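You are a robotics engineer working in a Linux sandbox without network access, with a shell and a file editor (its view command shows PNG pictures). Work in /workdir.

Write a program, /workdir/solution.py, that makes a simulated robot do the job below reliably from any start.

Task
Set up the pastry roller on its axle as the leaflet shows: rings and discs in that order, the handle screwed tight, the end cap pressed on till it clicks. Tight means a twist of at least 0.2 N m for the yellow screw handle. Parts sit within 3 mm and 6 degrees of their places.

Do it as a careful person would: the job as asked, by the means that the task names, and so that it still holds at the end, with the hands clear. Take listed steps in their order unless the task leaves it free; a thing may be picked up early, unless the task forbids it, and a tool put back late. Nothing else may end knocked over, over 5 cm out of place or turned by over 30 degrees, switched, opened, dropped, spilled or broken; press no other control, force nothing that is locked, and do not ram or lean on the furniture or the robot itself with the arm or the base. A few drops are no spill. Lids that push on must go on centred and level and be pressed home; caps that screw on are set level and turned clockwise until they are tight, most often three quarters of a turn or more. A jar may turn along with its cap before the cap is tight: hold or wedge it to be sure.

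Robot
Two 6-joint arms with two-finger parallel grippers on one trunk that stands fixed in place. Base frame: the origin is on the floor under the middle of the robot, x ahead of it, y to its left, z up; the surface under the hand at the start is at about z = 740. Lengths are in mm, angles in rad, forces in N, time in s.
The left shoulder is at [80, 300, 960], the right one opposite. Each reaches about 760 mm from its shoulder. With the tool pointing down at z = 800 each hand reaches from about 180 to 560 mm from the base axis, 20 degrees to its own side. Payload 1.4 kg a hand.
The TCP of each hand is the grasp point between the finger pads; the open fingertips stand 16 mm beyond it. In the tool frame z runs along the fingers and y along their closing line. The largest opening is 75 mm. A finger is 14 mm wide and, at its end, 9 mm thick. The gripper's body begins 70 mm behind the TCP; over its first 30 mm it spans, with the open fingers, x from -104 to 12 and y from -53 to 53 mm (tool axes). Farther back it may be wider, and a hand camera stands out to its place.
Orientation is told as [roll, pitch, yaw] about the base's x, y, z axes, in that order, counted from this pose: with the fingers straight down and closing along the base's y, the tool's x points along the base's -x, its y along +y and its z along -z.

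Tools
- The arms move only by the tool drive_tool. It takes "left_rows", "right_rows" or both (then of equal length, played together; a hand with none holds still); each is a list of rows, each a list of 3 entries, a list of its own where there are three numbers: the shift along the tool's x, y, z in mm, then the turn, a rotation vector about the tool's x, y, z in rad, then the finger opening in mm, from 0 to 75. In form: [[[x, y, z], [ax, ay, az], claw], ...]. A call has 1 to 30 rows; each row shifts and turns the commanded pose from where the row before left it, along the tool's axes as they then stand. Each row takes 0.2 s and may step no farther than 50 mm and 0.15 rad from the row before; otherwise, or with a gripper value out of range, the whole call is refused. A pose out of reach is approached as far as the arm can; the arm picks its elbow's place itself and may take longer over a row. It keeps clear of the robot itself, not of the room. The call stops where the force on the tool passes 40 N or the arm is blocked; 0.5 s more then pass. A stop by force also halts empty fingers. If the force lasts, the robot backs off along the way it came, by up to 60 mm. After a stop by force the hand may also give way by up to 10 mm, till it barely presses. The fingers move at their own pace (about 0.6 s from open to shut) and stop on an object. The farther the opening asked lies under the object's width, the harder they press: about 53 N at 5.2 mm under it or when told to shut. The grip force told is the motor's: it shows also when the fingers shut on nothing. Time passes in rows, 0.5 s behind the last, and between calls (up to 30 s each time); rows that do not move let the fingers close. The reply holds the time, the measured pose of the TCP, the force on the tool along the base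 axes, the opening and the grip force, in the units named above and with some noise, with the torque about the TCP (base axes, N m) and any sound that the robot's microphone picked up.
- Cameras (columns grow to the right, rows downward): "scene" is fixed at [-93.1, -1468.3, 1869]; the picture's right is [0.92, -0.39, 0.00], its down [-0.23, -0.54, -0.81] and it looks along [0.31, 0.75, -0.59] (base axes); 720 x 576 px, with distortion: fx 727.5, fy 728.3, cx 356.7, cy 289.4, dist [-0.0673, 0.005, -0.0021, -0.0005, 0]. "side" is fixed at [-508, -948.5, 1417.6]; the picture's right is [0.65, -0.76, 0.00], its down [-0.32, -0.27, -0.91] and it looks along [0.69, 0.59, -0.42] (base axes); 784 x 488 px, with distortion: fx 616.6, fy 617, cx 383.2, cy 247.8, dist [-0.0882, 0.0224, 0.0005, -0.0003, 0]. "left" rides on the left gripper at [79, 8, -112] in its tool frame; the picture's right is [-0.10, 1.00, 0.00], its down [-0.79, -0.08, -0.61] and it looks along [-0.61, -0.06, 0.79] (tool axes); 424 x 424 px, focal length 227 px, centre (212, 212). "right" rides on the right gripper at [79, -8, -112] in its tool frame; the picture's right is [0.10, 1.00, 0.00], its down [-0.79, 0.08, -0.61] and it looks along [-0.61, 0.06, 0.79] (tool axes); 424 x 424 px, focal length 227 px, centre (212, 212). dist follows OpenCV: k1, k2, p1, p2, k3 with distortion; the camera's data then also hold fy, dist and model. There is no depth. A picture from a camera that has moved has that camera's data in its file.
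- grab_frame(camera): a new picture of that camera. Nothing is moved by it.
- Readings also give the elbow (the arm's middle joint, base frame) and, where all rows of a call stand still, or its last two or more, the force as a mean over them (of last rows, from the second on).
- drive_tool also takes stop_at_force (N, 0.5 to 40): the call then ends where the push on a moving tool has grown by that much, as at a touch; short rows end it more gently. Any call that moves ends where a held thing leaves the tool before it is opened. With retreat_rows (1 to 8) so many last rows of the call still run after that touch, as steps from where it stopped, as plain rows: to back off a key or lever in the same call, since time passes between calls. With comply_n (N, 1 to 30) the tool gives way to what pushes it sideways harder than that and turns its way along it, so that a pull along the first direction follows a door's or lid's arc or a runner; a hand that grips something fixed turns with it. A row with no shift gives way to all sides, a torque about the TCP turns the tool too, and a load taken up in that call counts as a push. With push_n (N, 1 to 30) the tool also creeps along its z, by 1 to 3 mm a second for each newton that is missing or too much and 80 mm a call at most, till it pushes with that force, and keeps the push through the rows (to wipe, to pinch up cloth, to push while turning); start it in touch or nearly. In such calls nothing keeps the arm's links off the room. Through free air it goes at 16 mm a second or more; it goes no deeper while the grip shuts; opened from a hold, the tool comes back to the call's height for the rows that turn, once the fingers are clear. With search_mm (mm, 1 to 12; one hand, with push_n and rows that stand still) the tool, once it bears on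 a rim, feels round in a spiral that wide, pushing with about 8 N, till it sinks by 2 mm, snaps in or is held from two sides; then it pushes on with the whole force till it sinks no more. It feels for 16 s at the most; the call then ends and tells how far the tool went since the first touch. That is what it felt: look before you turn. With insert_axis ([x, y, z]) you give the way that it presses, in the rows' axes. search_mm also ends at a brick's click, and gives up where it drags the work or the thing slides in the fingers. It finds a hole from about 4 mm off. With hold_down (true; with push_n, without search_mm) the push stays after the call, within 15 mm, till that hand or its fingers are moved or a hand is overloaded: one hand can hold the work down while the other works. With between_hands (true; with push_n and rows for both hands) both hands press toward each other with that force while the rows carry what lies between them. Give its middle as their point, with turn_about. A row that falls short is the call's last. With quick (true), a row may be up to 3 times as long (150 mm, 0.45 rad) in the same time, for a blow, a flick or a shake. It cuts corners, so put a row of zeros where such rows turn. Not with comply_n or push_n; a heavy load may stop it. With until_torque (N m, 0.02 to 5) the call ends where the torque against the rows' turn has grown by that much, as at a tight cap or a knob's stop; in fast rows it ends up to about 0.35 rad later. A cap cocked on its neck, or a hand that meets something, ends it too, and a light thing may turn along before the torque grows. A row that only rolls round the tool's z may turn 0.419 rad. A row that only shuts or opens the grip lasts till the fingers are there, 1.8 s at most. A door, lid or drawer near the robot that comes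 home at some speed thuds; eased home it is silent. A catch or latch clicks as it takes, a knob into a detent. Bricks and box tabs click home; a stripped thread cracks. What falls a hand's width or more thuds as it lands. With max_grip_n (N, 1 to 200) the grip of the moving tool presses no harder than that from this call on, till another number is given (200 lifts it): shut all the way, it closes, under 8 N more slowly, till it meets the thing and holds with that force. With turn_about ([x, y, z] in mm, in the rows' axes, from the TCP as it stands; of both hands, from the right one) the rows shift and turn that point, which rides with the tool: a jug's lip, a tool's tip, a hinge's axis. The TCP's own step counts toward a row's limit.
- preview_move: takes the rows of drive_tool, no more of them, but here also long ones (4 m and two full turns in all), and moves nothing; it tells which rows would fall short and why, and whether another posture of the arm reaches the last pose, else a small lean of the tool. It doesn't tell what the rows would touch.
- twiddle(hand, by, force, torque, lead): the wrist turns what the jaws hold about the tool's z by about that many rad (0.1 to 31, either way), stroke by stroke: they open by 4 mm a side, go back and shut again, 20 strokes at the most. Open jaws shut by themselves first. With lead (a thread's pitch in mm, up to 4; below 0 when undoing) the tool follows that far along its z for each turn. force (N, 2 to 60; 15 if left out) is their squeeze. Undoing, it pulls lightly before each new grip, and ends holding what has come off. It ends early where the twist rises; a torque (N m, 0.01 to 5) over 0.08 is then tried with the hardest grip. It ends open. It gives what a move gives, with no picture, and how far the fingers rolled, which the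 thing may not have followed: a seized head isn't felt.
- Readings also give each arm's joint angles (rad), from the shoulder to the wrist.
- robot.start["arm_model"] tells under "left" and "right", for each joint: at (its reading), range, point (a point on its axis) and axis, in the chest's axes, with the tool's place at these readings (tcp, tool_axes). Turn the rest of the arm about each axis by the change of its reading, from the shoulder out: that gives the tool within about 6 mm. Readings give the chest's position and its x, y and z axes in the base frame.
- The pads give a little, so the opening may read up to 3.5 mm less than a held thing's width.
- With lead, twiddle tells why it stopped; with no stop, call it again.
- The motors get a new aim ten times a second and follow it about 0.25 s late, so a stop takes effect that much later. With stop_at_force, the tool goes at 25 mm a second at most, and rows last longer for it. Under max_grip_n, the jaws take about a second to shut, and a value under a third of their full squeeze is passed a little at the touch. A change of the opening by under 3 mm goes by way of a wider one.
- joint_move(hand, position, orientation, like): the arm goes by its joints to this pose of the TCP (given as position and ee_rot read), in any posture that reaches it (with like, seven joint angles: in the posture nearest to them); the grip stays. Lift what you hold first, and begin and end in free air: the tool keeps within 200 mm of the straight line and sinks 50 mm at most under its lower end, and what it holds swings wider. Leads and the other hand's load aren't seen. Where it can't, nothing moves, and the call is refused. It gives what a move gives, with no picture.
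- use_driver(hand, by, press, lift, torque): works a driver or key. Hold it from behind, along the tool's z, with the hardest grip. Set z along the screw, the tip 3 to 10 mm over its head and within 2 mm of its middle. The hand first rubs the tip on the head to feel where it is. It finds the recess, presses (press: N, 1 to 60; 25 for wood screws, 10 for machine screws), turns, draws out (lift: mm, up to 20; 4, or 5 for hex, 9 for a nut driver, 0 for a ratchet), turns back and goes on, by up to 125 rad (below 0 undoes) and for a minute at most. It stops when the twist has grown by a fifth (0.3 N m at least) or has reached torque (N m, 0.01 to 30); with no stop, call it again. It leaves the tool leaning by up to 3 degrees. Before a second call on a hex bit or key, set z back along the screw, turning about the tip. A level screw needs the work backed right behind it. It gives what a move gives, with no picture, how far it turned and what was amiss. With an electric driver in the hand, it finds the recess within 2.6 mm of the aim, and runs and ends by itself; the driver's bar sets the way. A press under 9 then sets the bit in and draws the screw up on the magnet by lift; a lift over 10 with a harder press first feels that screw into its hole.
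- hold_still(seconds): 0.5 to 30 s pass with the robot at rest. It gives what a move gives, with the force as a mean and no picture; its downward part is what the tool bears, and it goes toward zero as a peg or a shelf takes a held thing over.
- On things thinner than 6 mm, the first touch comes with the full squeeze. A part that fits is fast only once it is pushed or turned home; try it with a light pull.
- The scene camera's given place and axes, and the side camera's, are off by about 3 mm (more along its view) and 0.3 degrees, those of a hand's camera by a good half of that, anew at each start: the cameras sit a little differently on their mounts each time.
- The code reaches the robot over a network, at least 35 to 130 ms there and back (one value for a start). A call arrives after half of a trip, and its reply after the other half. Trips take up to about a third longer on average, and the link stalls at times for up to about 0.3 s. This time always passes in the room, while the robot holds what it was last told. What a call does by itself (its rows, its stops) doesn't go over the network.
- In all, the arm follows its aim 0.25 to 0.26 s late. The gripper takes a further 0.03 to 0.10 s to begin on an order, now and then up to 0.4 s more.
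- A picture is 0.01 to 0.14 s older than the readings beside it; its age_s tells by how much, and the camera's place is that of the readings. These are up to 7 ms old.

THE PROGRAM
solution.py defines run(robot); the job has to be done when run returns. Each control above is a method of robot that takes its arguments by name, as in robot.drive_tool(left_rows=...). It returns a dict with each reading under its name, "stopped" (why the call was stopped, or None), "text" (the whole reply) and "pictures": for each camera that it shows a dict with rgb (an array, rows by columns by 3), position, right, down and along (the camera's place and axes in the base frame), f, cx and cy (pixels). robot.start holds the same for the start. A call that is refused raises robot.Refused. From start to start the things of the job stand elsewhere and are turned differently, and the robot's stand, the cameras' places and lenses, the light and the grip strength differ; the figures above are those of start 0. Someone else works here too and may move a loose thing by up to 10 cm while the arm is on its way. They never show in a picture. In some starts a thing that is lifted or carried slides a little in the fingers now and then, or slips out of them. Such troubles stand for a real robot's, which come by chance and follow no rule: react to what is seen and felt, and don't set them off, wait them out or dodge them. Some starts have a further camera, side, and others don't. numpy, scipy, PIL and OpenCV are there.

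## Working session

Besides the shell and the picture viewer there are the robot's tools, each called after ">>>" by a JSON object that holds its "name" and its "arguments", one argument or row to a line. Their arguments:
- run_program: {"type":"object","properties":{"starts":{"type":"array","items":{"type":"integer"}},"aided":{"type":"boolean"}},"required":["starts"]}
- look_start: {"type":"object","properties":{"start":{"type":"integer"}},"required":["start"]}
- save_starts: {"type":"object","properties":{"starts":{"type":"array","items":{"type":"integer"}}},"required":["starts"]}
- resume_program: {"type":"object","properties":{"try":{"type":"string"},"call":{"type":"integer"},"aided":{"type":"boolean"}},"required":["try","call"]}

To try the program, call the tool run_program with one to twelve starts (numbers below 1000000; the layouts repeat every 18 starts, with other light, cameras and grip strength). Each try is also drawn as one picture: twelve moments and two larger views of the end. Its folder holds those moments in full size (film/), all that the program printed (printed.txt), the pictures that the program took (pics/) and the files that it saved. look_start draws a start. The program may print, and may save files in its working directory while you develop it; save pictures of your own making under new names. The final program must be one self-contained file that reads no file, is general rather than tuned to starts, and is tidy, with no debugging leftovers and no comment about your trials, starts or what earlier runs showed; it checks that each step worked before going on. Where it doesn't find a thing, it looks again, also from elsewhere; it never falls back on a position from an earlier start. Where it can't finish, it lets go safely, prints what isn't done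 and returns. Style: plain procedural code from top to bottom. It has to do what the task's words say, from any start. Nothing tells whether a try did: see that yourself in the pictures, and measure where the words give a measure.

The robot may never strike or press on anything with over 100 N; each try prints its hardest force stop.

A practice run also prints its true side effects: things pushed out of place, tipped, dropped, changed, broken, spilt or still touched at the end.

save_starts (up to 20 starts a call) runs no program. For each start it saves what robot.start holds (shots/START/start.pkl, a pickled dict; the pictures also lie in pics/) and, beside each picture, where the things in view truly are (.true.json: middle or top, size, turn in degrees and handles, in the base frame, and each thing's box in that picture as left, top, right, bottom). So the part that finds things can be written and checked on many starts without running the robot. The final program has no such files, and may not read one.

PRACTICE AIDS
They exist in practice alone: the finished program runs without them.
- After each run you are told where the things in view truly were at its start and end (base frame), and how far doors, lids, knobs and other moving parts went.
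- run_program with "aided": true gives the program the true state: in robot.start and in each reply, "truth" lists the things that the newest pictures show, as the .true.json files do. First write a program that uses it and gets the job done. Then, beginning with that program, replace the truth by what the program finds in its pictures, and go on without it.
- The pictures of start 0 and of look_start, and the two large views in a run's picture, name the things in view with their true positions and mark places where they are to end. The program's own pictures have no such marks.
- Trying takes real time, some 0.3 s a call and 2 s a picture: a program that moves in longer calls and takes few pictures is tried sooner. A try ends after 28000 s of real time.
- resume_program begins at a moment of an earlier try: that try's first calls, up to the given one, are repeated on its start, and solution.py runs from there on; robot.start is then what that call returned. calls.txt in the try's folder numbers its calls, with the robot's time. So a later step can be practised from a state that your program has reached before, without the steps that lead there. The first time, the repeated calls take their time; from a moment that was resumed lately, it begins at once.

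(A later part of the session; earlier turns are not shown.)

View /workdir/v/scene0.png

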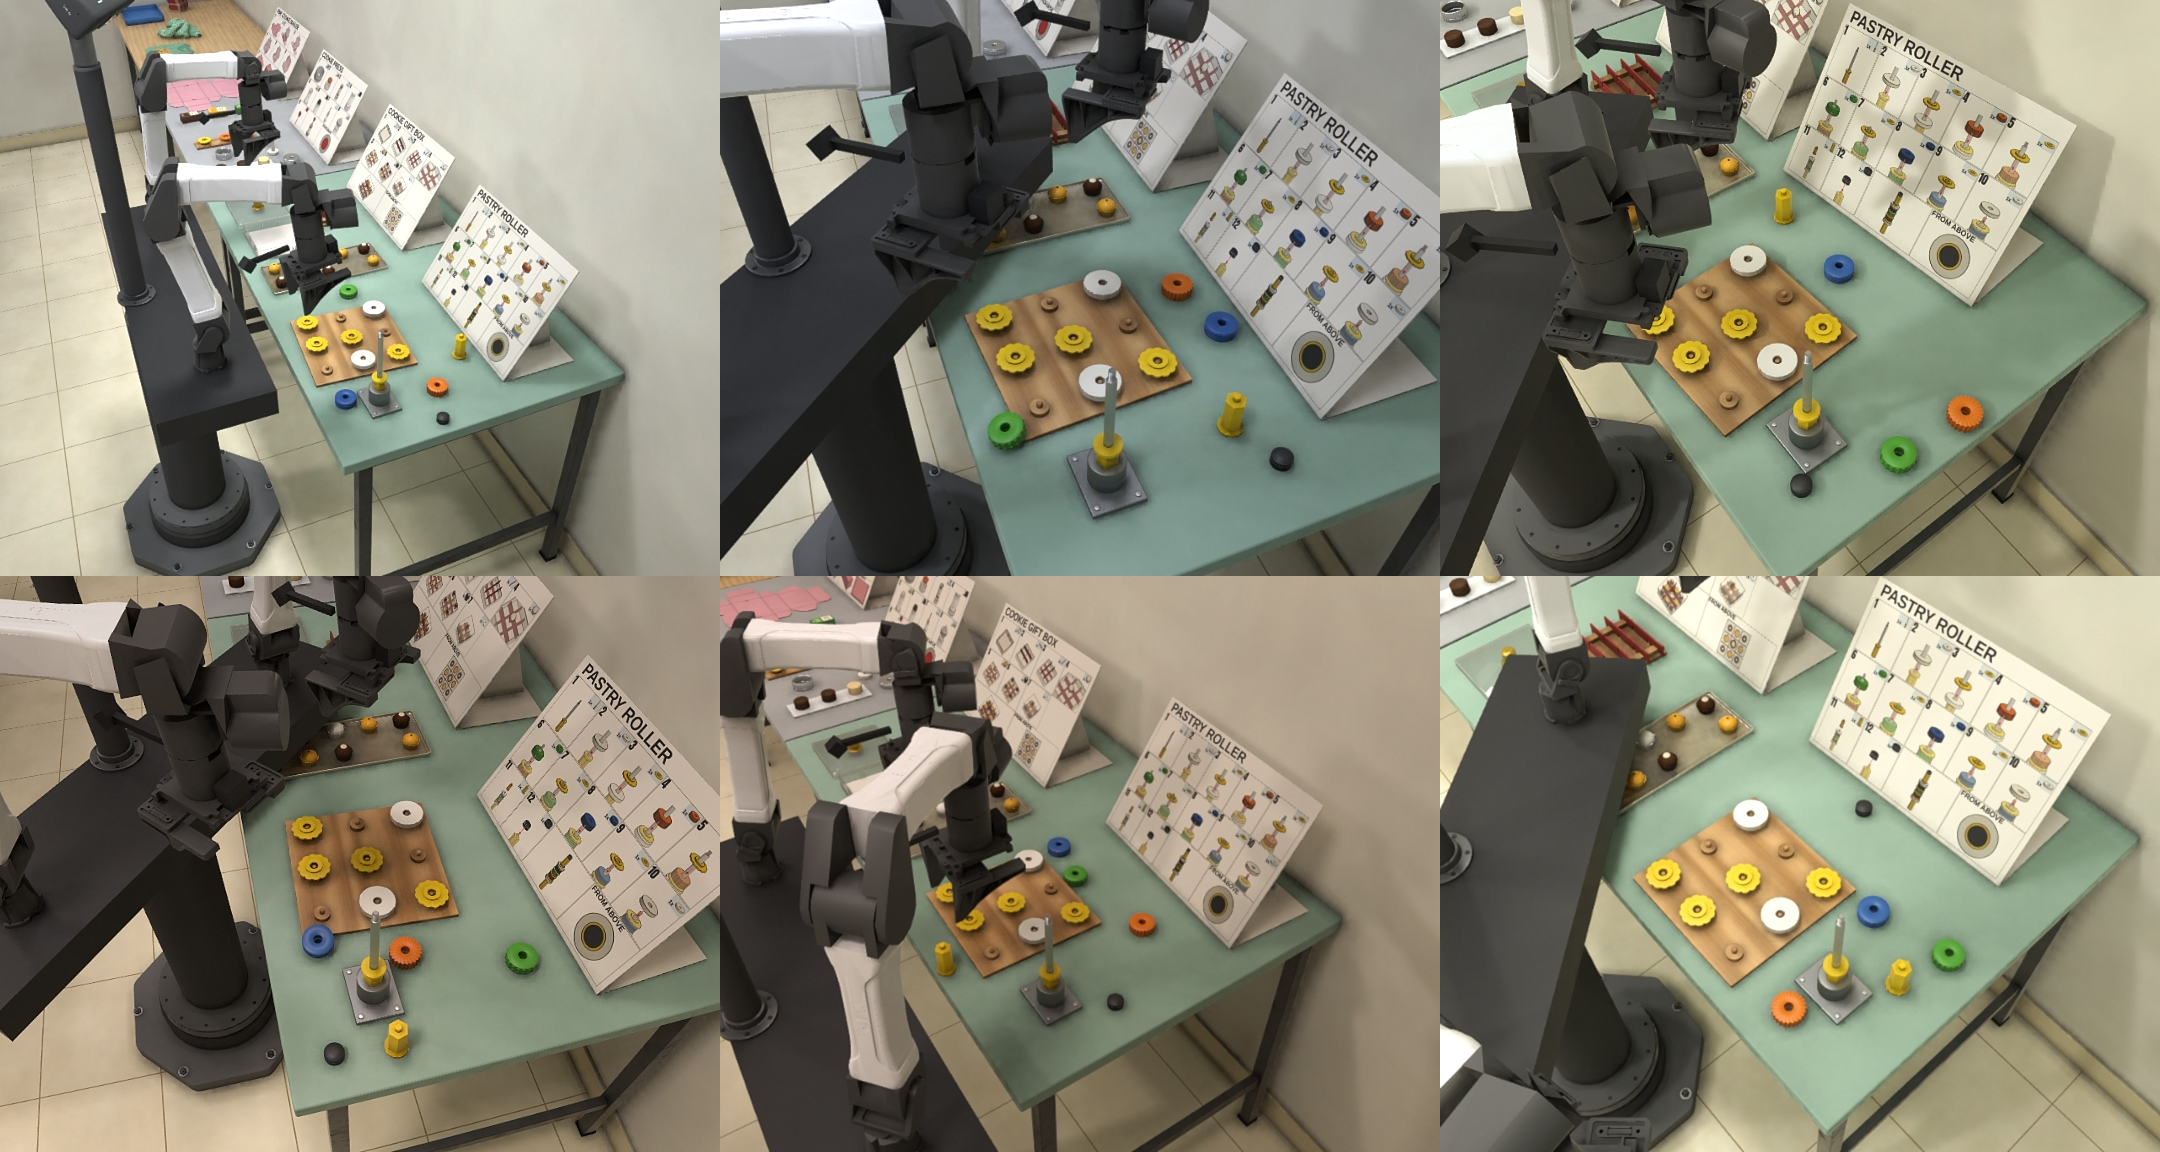

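View /workdir/v/side0.png

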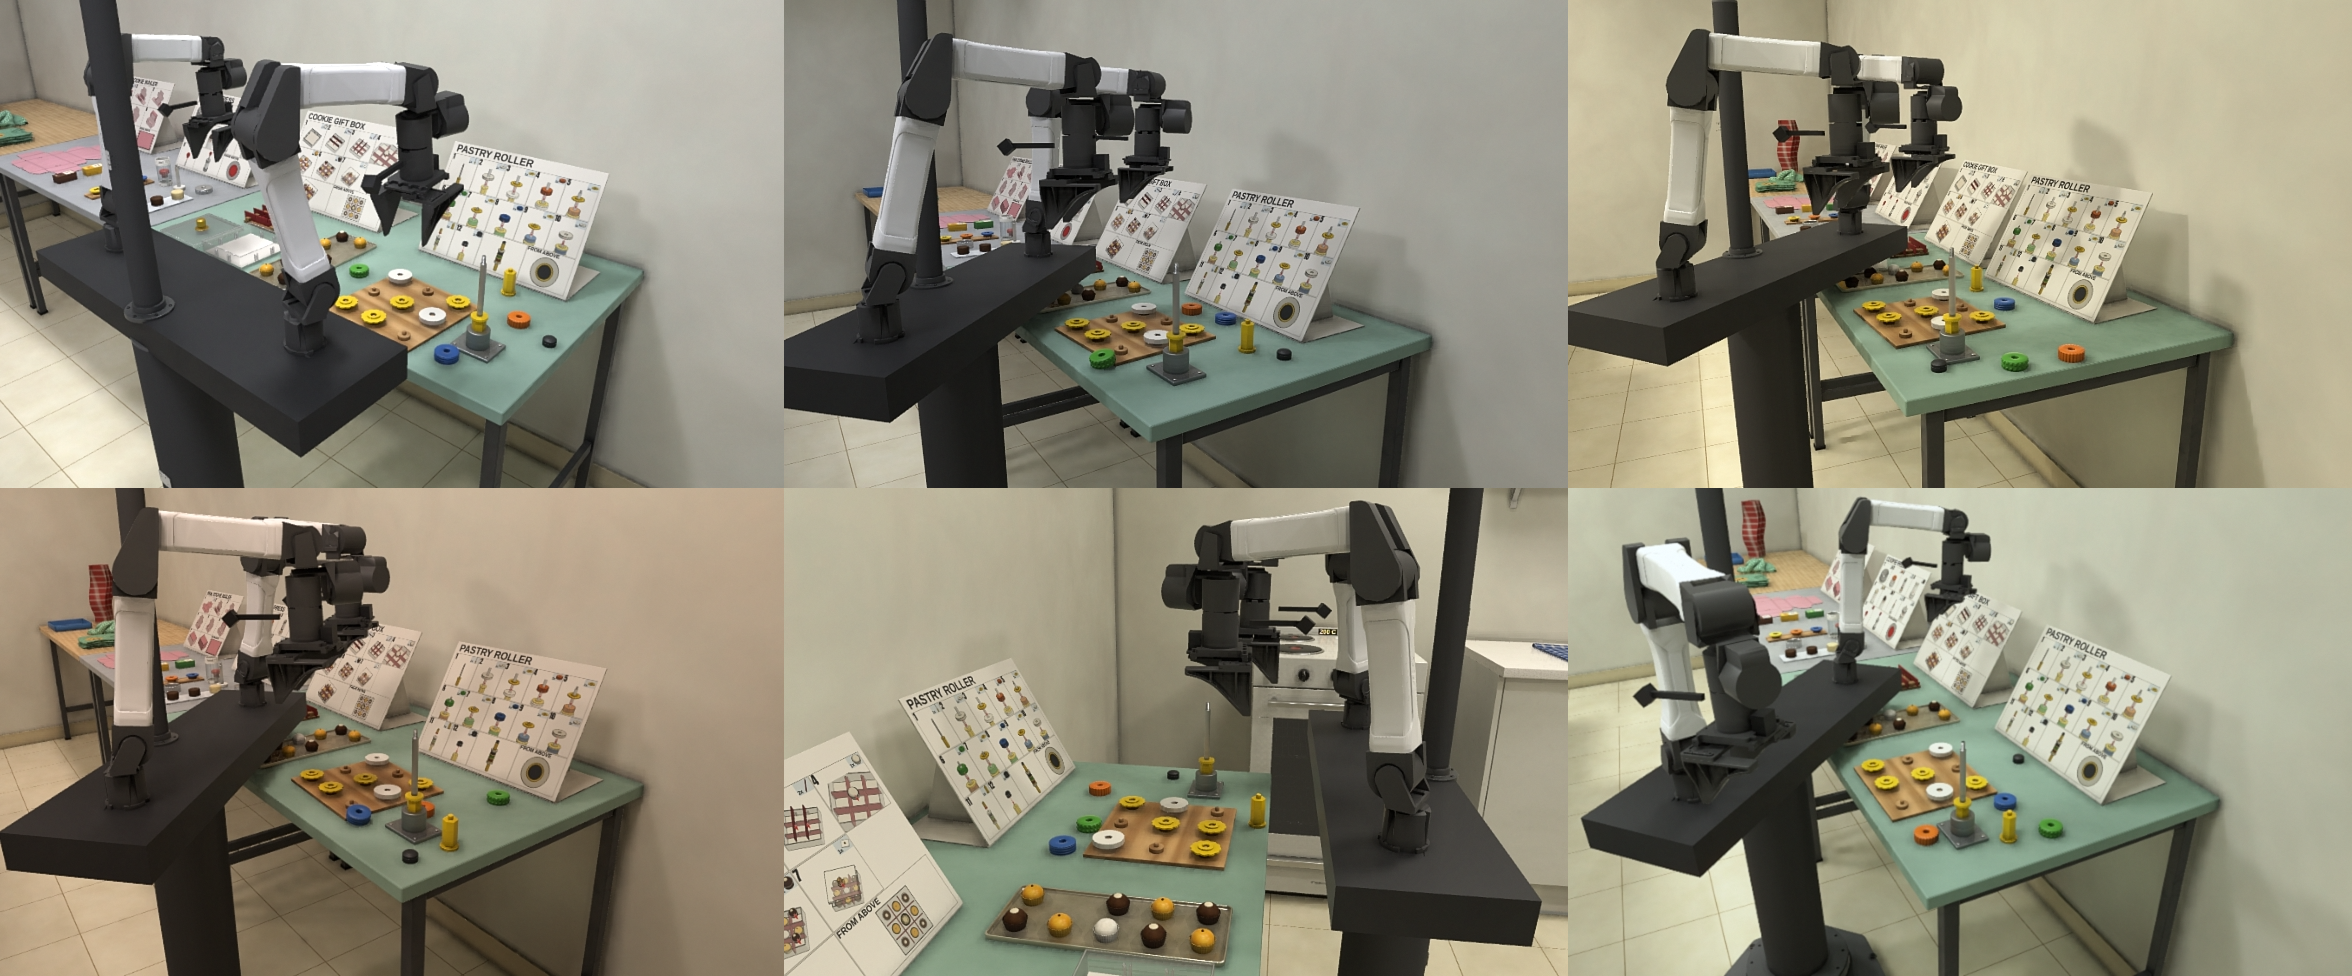

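View /workdir/v/scene1.png

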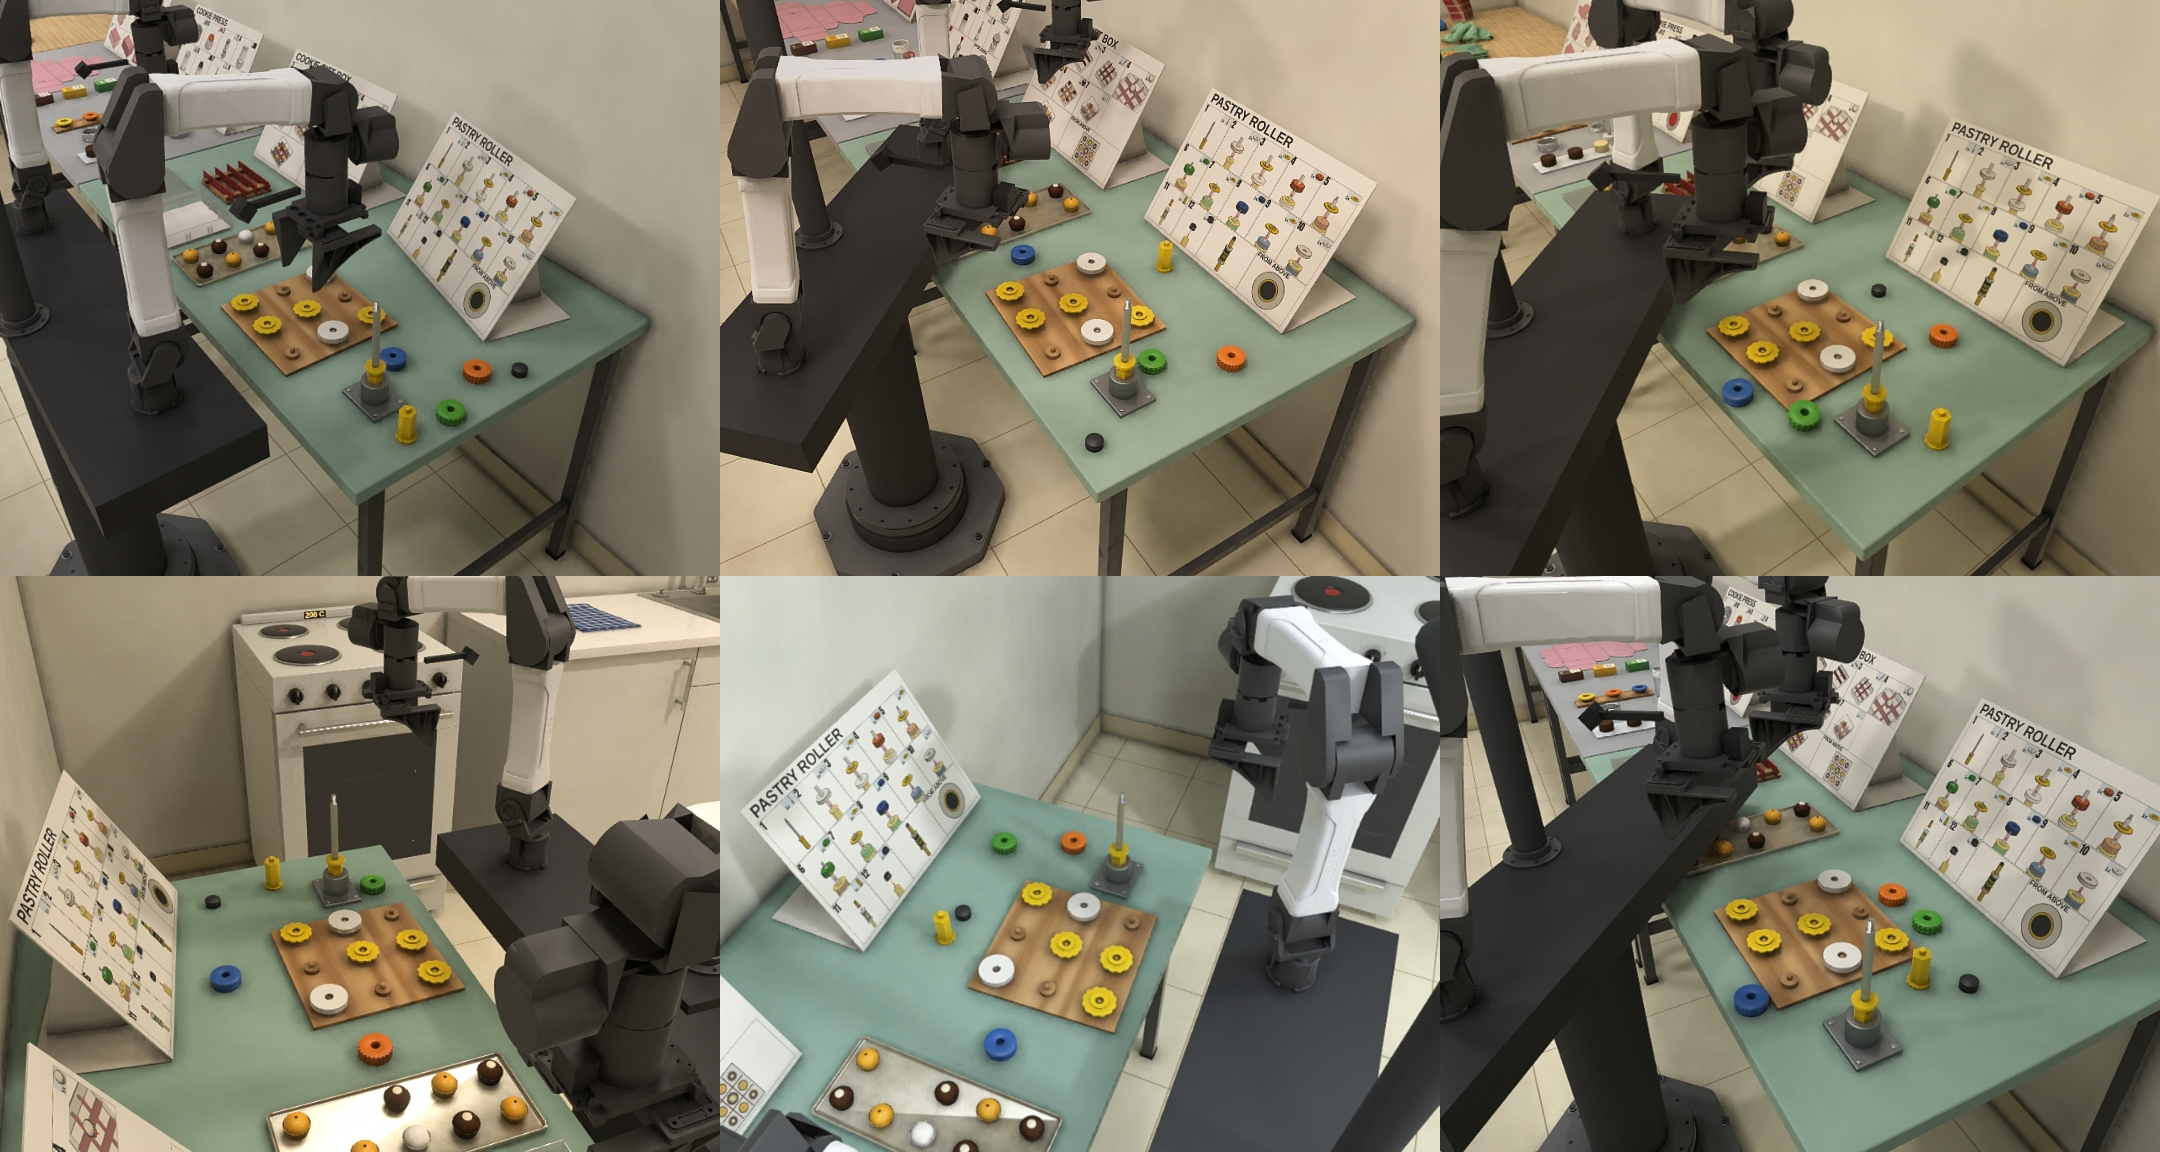

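View /workdir/v/scene2.png

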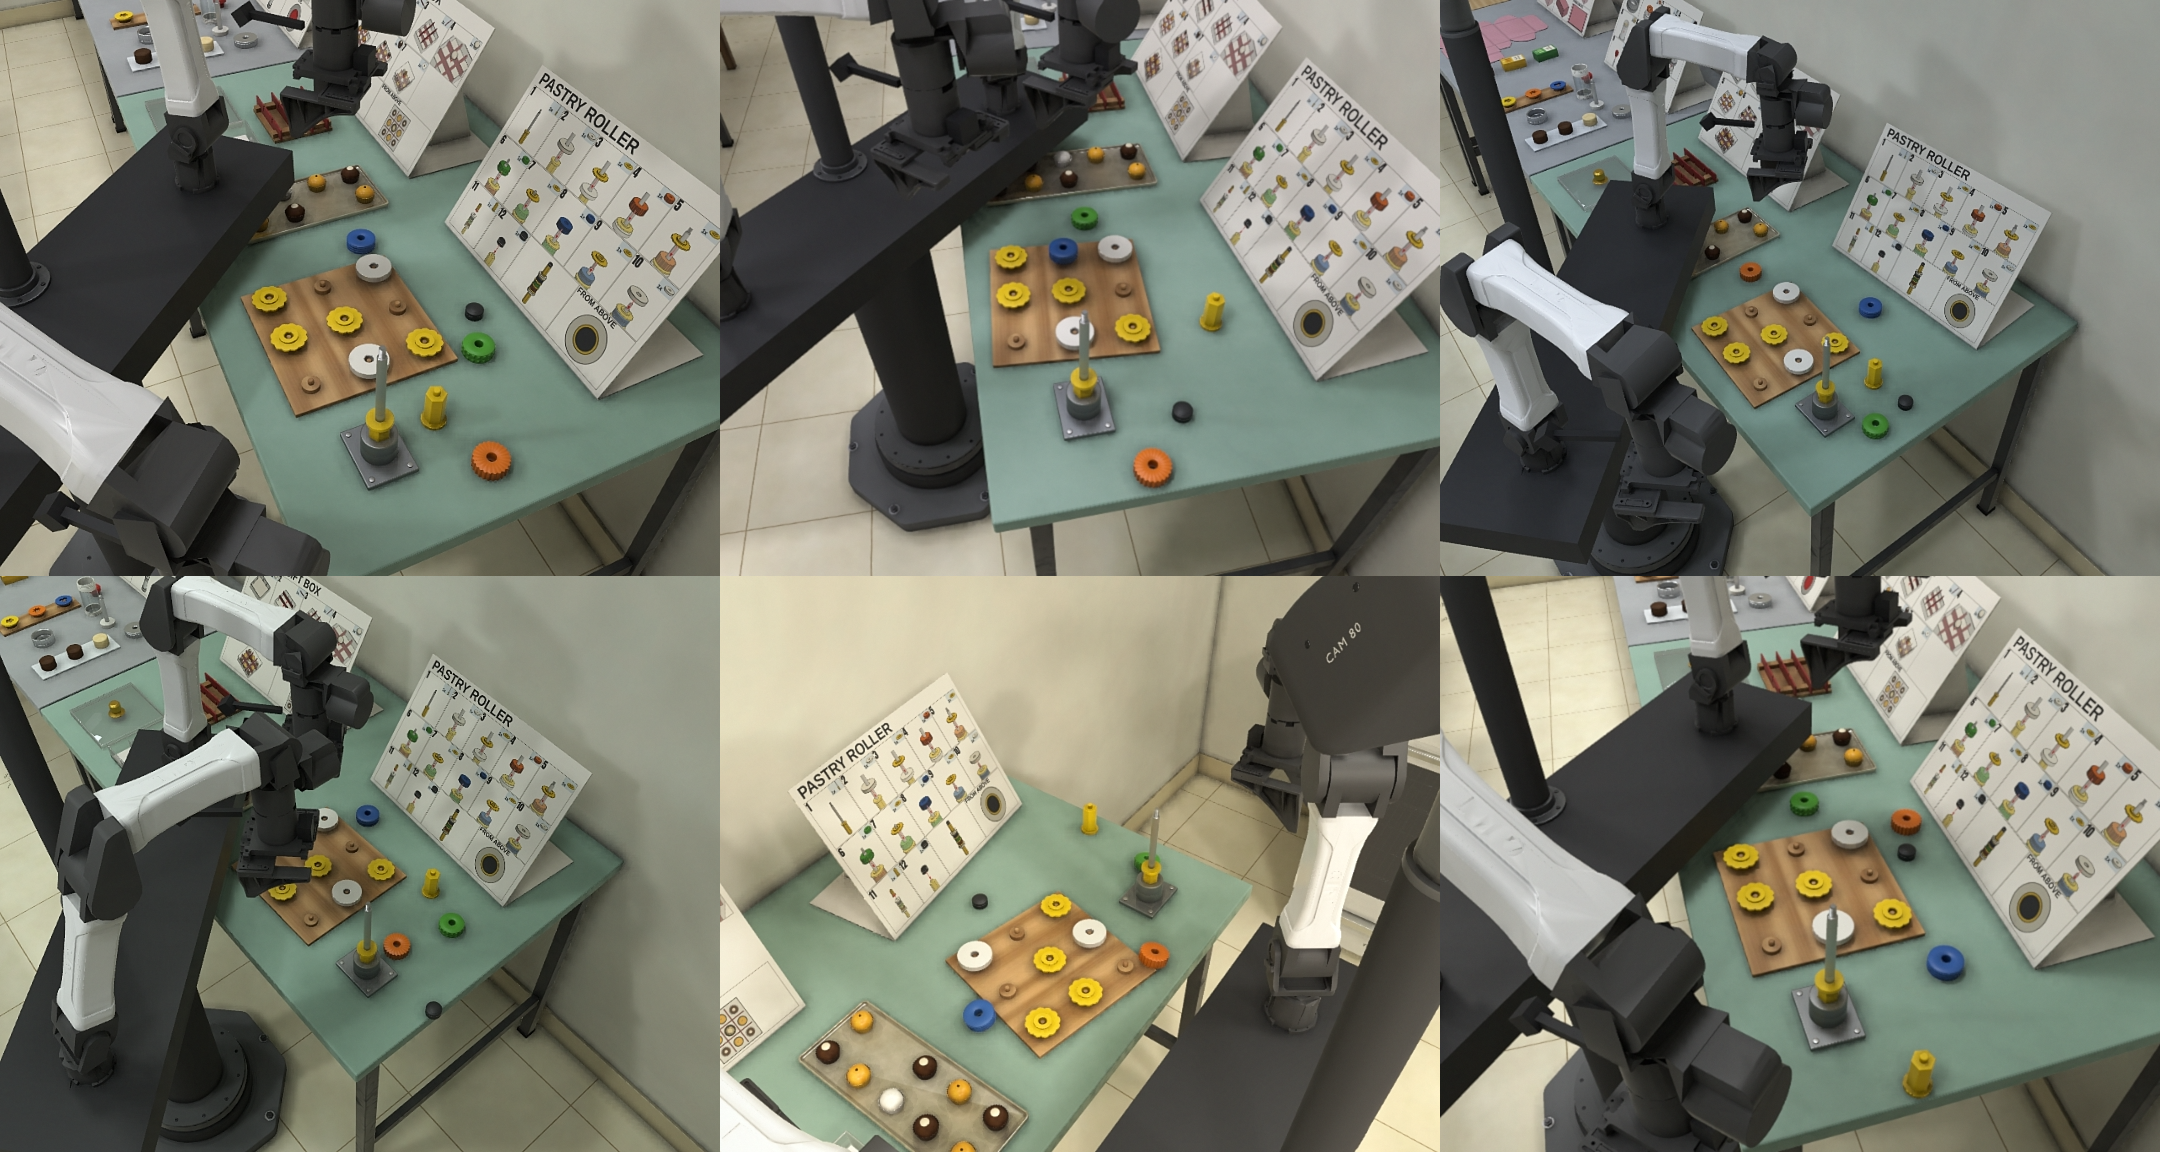

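```bash
cd /workdir; python3 -c "
import pickle,json,glob,numpy as np,cv2
S=[pickle.load(open(f'shots/{i}/start.pkl','rb')) for i in range(18)]
im=S[2]['pictures']['scene']['rgb'][:,:,::-1]
src=np.float32([[410,3],[637,122],[535,305],[345,175]])
M=cv2.getPerspectiveTransform(src,np.float32([[0,0],[1400,0],[1400,1000],[0,1000]]))
cv2.imwrite('v/leaf.png',cv2.warpPerspective(im,M,(1400,1000),flags=cv2.INTER_CUBIC))
"
```

```text
(no output)
```

View /workdir/v/leaf.png

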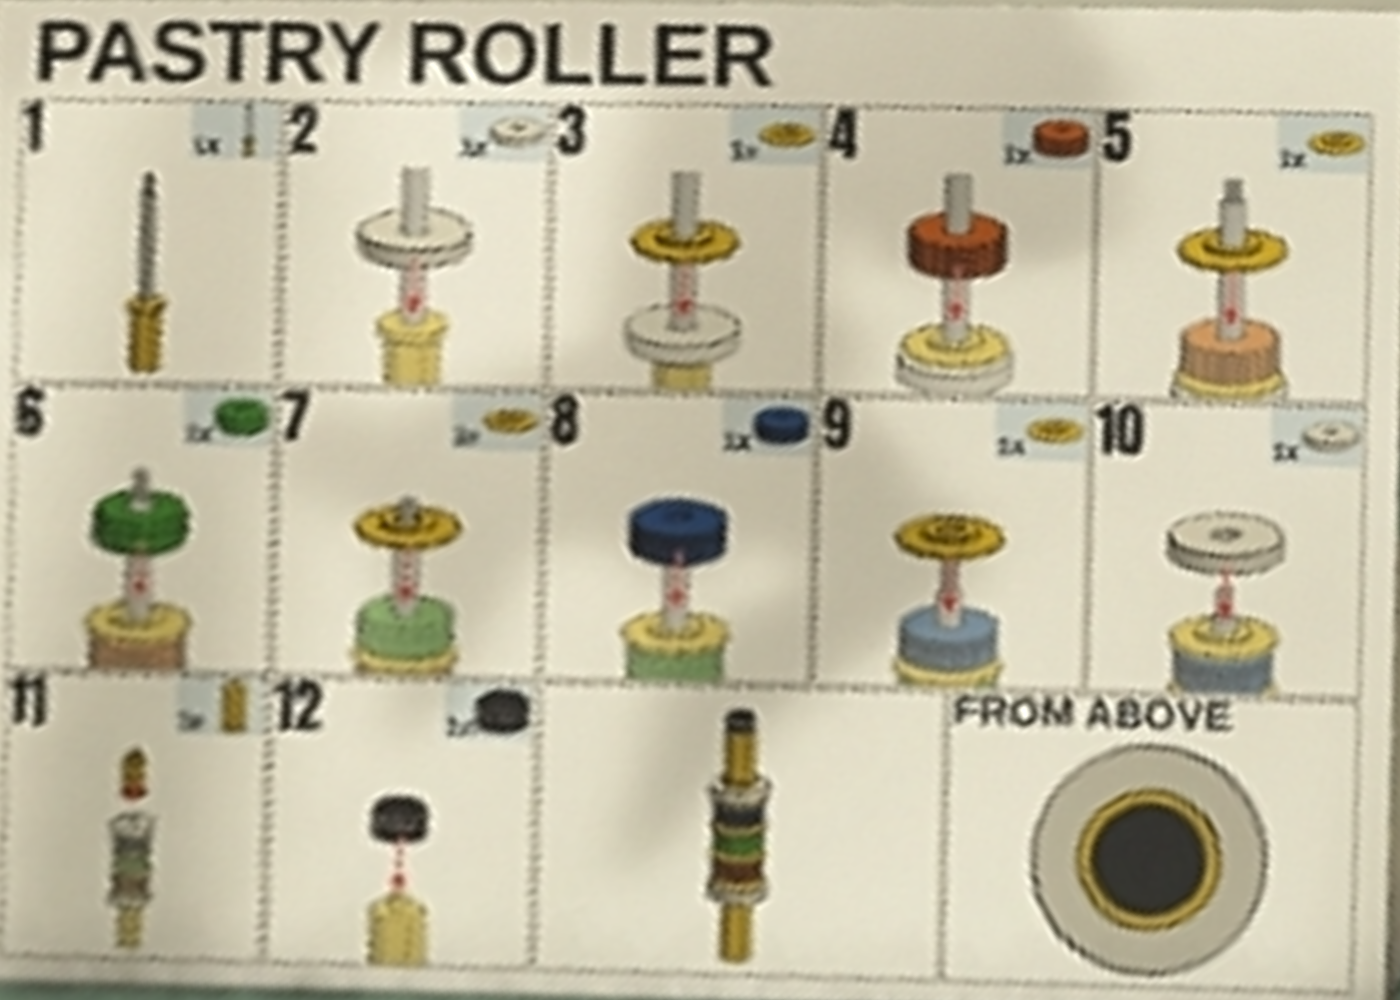

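```bash
cd /workdir; cat > kin0.py <<'E'
import numpy as np,pickle
from scipy.spatial.transform import Rotation as Ro
def rv(v): return Ro.from_rotvec(v).as_matrix()
for st in [0,5,12]:
  s=pickle.load(open(f'shots/{st}/start.pkl','rb'))
  for h in ['left','right']:
    m=s['arm_model'][h]
    q=np.array([0,0,0,np.pi/2,np.pi/2,np.pi/2,0])
    R=np.eye(3);t=np.zeros(3);P=[];A=[]
    for i in range(7):
        a=np.array(m['axis'][i]);p=np.array(m['point'][i])
        P.append(R@p+t);A.append(R@a)
        if np.linalg.norm(a)==0: continue
        r=rv(a/np.linalg.norm(a)*(q[i]-m['at'][i]))
        t=t+R@(p-r@p);R=R@r
    print(st,h);print(np.round(np.hstack([P,A]),3));print((R@np.array(m['tcp'])+t).round(2),(R@np.array(m['tool_axes']).T).round(4))
E
python3 -c "
import numpy as np;np.set_printoptions(suppress=True,linewidth=200);exec(open('kin0.py').read())" | head -50; which gcc g++; python3 -c "import numba" ; python3 -c "import mujoco"; python3 -c "import matplotlib"; pip list 2>/dev/null; free -g
```

```text
0 left
[[ 60.    300.    -40.9     0.      0.     -1.   ]
 [ 80.001 300.022   0.      0.      1.      0.   ]
 [ 80.001 300.022   0.      0.      0.      0.   ]
 [ 79.997 299.954 263.992   0.      1.      0.   ]
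 [325.017 299.928 324.011   0.      1.     -0.   ]
 [364.516 299.976 250.056   1.     -0.      0.   ]
 [324.962 300.022 214.709  -0.      0.      1.   ]]
[280.97 299.93  83.76] [[-1.      0.0001  0.0001]
 [ 0.0002  1.     -0.    ]
 [-0.0001 -0.     -1.    ]]
0 right
[[  60.    -300.     -40.9      0.       0.       1.   ]
 [  79.985 -300.023    0.      -0.       1.       0.   ]
 [  79.985 -300.023    0.       0.       0.       0.   ]
 [  79.978 -299.947  263.953   -0.       1.      -0.   ]
 [ 324.969 -300.021  323.954   -0.       1.      -0.   ]
 [ 364.527 -299.991  249.952   -1.      -0.       0.   ]
 [ 324.956 -300.033  214.644   -0.       0.      -1.   ]]
[ 281.02 -299.97   83.67] [[-1.      0.     -0.0001]
 [ 0.      1.      0.    ]
 [ 0.0001  0.0001 -1.    ]]
5 left
[[ 60.    300.    -40.9     0.      0.     -1.   ]
 [ 79.973 299.998   0.     -0.      1.      0.   ]
 [ 79.973 299.998   0.      0.      0.      0.   ]
 [ 79.954 300.005 264.023  -0.      1.     -0.   ]
 [325.001 299.965 324.065  -0.      1.     -0.   ]
 [364.513 300.043 250.001   1.      0.      0.   ]
 [325.003 299.948 214.761  -0.     -0.      1.   ]]
[280.96 299.94  83.73] [[-1.      0.      0.0001]
 [ 0.      1.      0.    ]
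 [-0.      0.     -1.    ]]
5 right
[[  60.    -300.     -40.9      0.       0.       1.   ]
 [  80.048 -299.963    0.      -0.       1.       0.   ]
 [  80.048 -299.963    0.       0.       0.       0.   ]
 [  79.991 -299.992  263.977   -0.       1.       0.   ]
 [ 324.986 -300.004  323.995   -0.       1.       0.   ]
 [ 364.557 -299.982  249.958   -1.      -0.       0.   ]
 [ 325.006 -300.049  214.688   -0.       0.      -1.   ]]
[ 281.06 -300.     83.69] [[-1.     -0.0001 -0.    ]
 [-0.0001  1.      0.0001]
 [-0.      0.0001 -1.    ]]
12 left
[[ 60.    300.    -40.9     0.      0.     -1.   ]
 [ 80.    299.988   0.     -0.      1.      0.   ]
 [ 80.    299.988   0.      0.      0.      0.   ]
 [ 80.025 299.965 263.998  -0.      1.     -0.   ]
 [325.058 299.968 323.946  -0.      1.     -0.   ]
               total        used        free      shared  buff/cache   available
Mem:               3           0           3           0           0           3
Swap:              0           0           0which: no gcc in (/usr/local/sbin:/usr/local/bin:/usr/sbin:/usr/bin:/sbin:/bin)
which: no g++ in (/usr/local/sbin:/usr/local/bin:/usr/sbin:/usr/bin:/sbin:/bin)
Traceback (most recent call last):
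  File "<string>", line 1, in <module>
    import numba
ModuleNotFoundError: No module named 'numba'
Traceback (most recent call last):
  File "<string>", line 1, in <module>
    import matplotlib
ModuleNotFoundError: No module named 'matplotlib'
```

>>> {"name": "look_start", "arguments": {
  "start": 1
}}

```text
clock: 0.0
left_position: [298.0, 259.5, 1016.5]
left_ee_rot: [0.0, -0.004, -0.002]
left_wrist_force: [0.1, 0.7, 0.6]
left_ft_torque: [0.05, -0.02, 0.01]
left_width: 74.6
left_gripper_force: 0.1
left_joint angles: [0.143, 0.054, 0.0, 1.625, 1.459, 1.571, 0.143]
left_elbow: [94.7, 295.1, 1224.9]
right_position: [265.1, -70.9, 1015.8]
right_ee_rot: [-0.002, -0.009, 0.007]
right_wrist_force: [0.4, -0.1, 0.9]
right_ft_torque: [-0.03, -0.01, 0.0]
right_width: 75.1
right_gripper_force: 0.0
right_joint angles: [0.747, 0.264, 0.0, 1.381, 1.494, 1.578, 0.74]
right_elbow: [124.5, -240.8, 1216.8]
chest position: [-0.1, 0.1, 960.0]
chest axes: [[1.0, 0.0004, 0.0], [-0.0004, 1.0, 0.0], [0.0, 0.0, 1.0]]
pictures: runs/002_start1/pics/000_scene.png, runs/002_start1/pics/000_right.png, runs/002_start1/pics/000_left.png, runs/002_start1/pics/000_side.png
```

View /workdir/runs/002_start1/pics/000_scene.png

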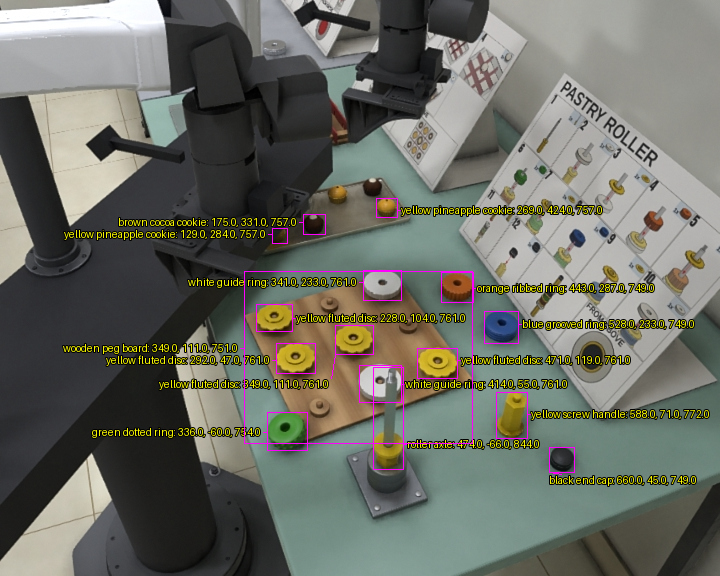

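```bash
cd /workdir; cat > kin.py <<'E'
import numpy as np, cv2
def rv(v): return cv2.Rodrigues(np.asarray(v,float))[0]
def logR(R): return cv2.Rodrigues(np.asarray(R,float))[0].ravel()
def Rz(a): return rv([0,0,a])
def Ry(a): return rv([0,a,0])
def Rx(a): return rv([a,0,0])
DOWN=np.diag([-1.,1,-1])
def rpy2R(r): return Rz(r[2])@Ry(r[1])@Rx(r[0])@DOWN
def R2rpy(R):
    M=R@DOWN.T
    return [float(np.arctan2(M[2,1],M[2,2])),float(-np.arcsin(np.clip(M[2,0],-1,1))),float(np.arctan2(M[1,0],M[0,0]))]
def tool(yaw,tilt): return Rz(yaw)@Ry(-tilt)@DOWN
SIDE={'left':1,'right':-1}
LO=np.array([-2.583,-1.536,0.035,-1.536,0.035,-2.059]);HI=np.array([3.019,2.059,3.054,1.536,3.107,2.059])
Q0=np.array([0,0,np.pi/2,np.pi/2,np.pi/2,0])
def chain(h):
    s=SIDE[h]
    P=np.array([[60,300*s,919],[80,300*s,960],[80,300*s,1224],[325,300*s,1284],[325,300*s,1210],[325,300*s,1174.7]],float)
    A=np.array([[0,0,-s],[0,1,0],[0,1,0],[0,1,0],[s,0,0],[0,0,s]],float)
    return P,A,np.array([281,300*s,1043.7])
def fk(h,q,full=False):
    P,A,T=chain(h);R=np.eye(3);t=np.zeros(3);ps=[];ax=[]
    for i in range(6):
        ps.append(R@P[i]+t);ax.append(R@A[i])
        r=rv(A[i]*(q[i]-Q0[i]));t=t+R@(P[i]-r@P[i]);R=R@r
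    if full: return R@T+t,R@DOWN,np.array(ps),np.array(ax)
    return R@T+t,R@DOWN
def ik(h,p,R):
    s=SIDE[h]
    W=p-R@np.array([44,0,166.3])-np.array([60,300*s,960])
    az=np.arctan2(W[1],W[0]);M=Rz(-az)@R@DOWN.T   # Ry(a) Rx(b) Rz(c)
    b=-np.arcsin(np.clip(M[1,2],-1,1));a=np.arctan2(M[0,2],M[2,2]);c=np.arctan2(M[1,0],M[1,1])
    r=np.hypot(W[0],W[1])-20+74*np.sin(a);z=W[2]+74*np.cos(a)
    L1=264;L2=np.hypot(245,60);d=np.hypot(r,z)
    if d>L1+L2 or d<60: return None
    e=np.arccos((d*d-L1*L1-L2*L2)/(2*L1*L2))
    q2=np.arctan2(r,z)-np.arctan2(L2*np.sin(e),L1+L2*np.cos(e))
    d3=e-np.arctan2(245,60)
    return np.array([-s*az,q2,np.pi/2+d3,np.pi/2+a-q2-d3,np.pi/2+s*b,s*c])
def ok(q,m=0.05): return q is not None and (q>LO+m).all() and (q<HI-m).all()
def q6(j): return np.array(j)[[0,1,3,4,5,6]]
E
python3 -c "
from kin import *
import pickle
np.set_printoptions(suppress=True,linewidth=200,precision=3)
for st in [0,1,12]:
  s=pickle.load(open(f'shots/{st}/start.pkl','rb'))
  for h in SIDE:
    q=q6(s[h+'_joint angles']);p,R=fk(h,q)
    print(p-s[h+'_position'],logR(R@rpy2R(s[h+'_ee_rot']).T),ik(h,p,R)-q)
for z in [765,850,950,1000,1030]:
  out=[]
  for t in [0,15,30,45,60,75,90]:
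    rs=[r for r in range(100,800,5) if (lambda q: ok(q) and q[2]>0.55)(ik('right',np.array([60+r,-300,z]),tool(0,np.radians(t))))]
    out.append((t,rs[0],rs[-1]) if rs else None)
  print(z,out)
"
```

```text
[-0.174  0.109  0.443] [-0.001  0.    -0.002] [-0. -0.  0.  0.  0. -0.]
[0.247 0.054 0.037] [ 0.002 -0.001 -0.   ] [-0.  0.  0. -0.  0. -0.]
[ 0.254 -0.105 -0.15 ] [-0.     0.     0.002] [ 0.  0. -0.  0.  0.  0.]
[-0.073 -0.442  0.132] [-0.002  0.002 -0.   ] [-0. -0. -0.  0.  0.  0.]
[0.148 0.067 0.08 ] [ 0.     0.    -0.002] [ 0. -0.  0. -0.  0.  0.]
[0.522 0.192 0.388] [-0.    -0.002  0.001] [-0.  0. -0. -0.  0. -0.]
765 [(0, 100, 480), (15, 125, 545), (30, 195, 610), (45, 260, 665), (60, 320, 710), (75, 470, 740), (90, 590, 745)]
850 [(0, 100, 465), (15, 100, 530), (30, 100, 595), (45, 195, 660), (60, 295, 710), (75, 355, 750), (90, 545, 765)]
950 [(0, 100, 405), (15, 100, 490), (30, 100, 560), (45, 100, 630), (60, 165, 690), (75, 265, 740), (90, 355, 765)]
1000 [(0, 120, 330), (15, 100, 460), (30, 100, 530), (45, 100, 605), (60, 125, 675), (75, 200, 725), (90, 315, 760)]
1030 [None, (15, 115, 425), (30, 100, 510), (45, 100, 590), (60, 125, 660), (75, 180, 715), (90, 235, 755)]
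```

```bash
cd /workdir; cat > dev.py <<'E'
from kin import *
import pickle,time,os
np.set_printoptions(suppress=True,linewidth=200,precision=3)
LOG=[];ST={};CMD={};GR={}
def init(robot):
    global rob
    rob=robot;note(robot.start,'start')
    for h in SIDE: CMD[h]=pose(h);GR[h]=ST[h+'_width'] if ST[h+'_gripper_force']<3 else 0
def note(r,tag):
    ST.update({k:v for k,v in r.items() if k!='pictures'})
    d={k:v for k,v in r.items() if k!='pictures'};d['tag']=tag;d['cmd']=dict(CMD)
    if tag in('start','pic'): d['pictures']={c:dict(p) for c,p in r['pictures'].items()}
    LOG.append(d);return r
def pose(h): return np.array(ST[h+'_position']),rpy2R(ST[h+'_ee_rot'])
def rows_to(p0,R0,p,R,g,step,rstep=0.14):
    w=logR(R0.T@R);n=max(1,int(np.ceil(max(np.linalg.norm(p-p0)/step,np.linalg.norm(w)/rstep))))
    return [[((R0@rv(w*i/n)).T@(p-p0)/n).tolist(),(w/n).tolist(),float(np.clip(g,0,75))] for i in range(n)]
def go(h,p,R=None,g=None,step=30,still=1,fromcmd=True,**kw):
    p=np.array(p,float)
    p0,R0=CMD[h] if fromcmd else pose(h)
    if R is None:R=R0
    if g is not None: GR[h]=g
    rows=rows_to(p0,R0,p,R,GR[h],step)+[[[0,0,0],[0,0,0],float(np.clip(GR[h],0,75))]]*still
    CMD[h]=(p,R)
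    for i in range(0,len(rows),30):
        r=note(rob.drive_tool(**{h+'_rows':rows[i:i+30]},**kw),'go')
        if r['stopped']: break
    a,B=pose(h)
    print('go',h,p,'err',a-p,np.degrees(logR(B@R.T)),'F',r[h+'_wrist_force'],'w',r[h+'_width'],r[h+'_gripper_force'],r['stopped'],'t',r['clock'])
    return r
def pic(c): return note(rob.grab_frame(camera=c),'pic')
def save(): pickle.dump(LOG,open('log.pkl','wb'))
E
cat > solution.py <<'E'
import sys,os,time
sys.path.insert(0,'/workdir')
from dev import *
def run(robot):
    print(os.getcwd())
    init(robot);h='right'
    t=time.time()
    r=go(h,[300,-380,1020],tool(0,0));print(time.time()-t,list(r['pictures']),r['text'])
    for i in range(3): go(h,CMD[h][0])
    t=time.time();r=pic('right');print(time.time()-t,r['text'])
    yaw=np.arctan2(-132,328)
    go(h,[350,-415,1000],tool(yaw,0.5));pic(h);pic('scene');pic('side')
    go(h,[388,-432,975],tool(yaw,0.5));pic(h)
    go(h,[388,-432,975],tool(yaw,0.5),g=0);pic(h)
    go(h,[388,-432,975],tool(yaw,0.0),g=75);pic(h)
    go(h,[400,-300,975],tool(0,0.0));pic(h)
    go(h,[407,-227,850],tool(0.2,0.0));pic(h)
    go(h,[407,-227,800],tool(0.2,0.0));pic(h);pic('side')
    go(h,[407,-227,800],tool(0.2,0.5));pic(h);pic('side')
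    for i in range(2): go(h,CMD[h][0])
    for i in range(4): go(h,CMD[h][0]+[1,0,0])
    for i in range(4): go(h,CMD[h][0]+[0,1,0])
    for i in range(4): go(h,CMD[h][0]+[0,0,1])
    save()
E
```

```text
(no output)
```

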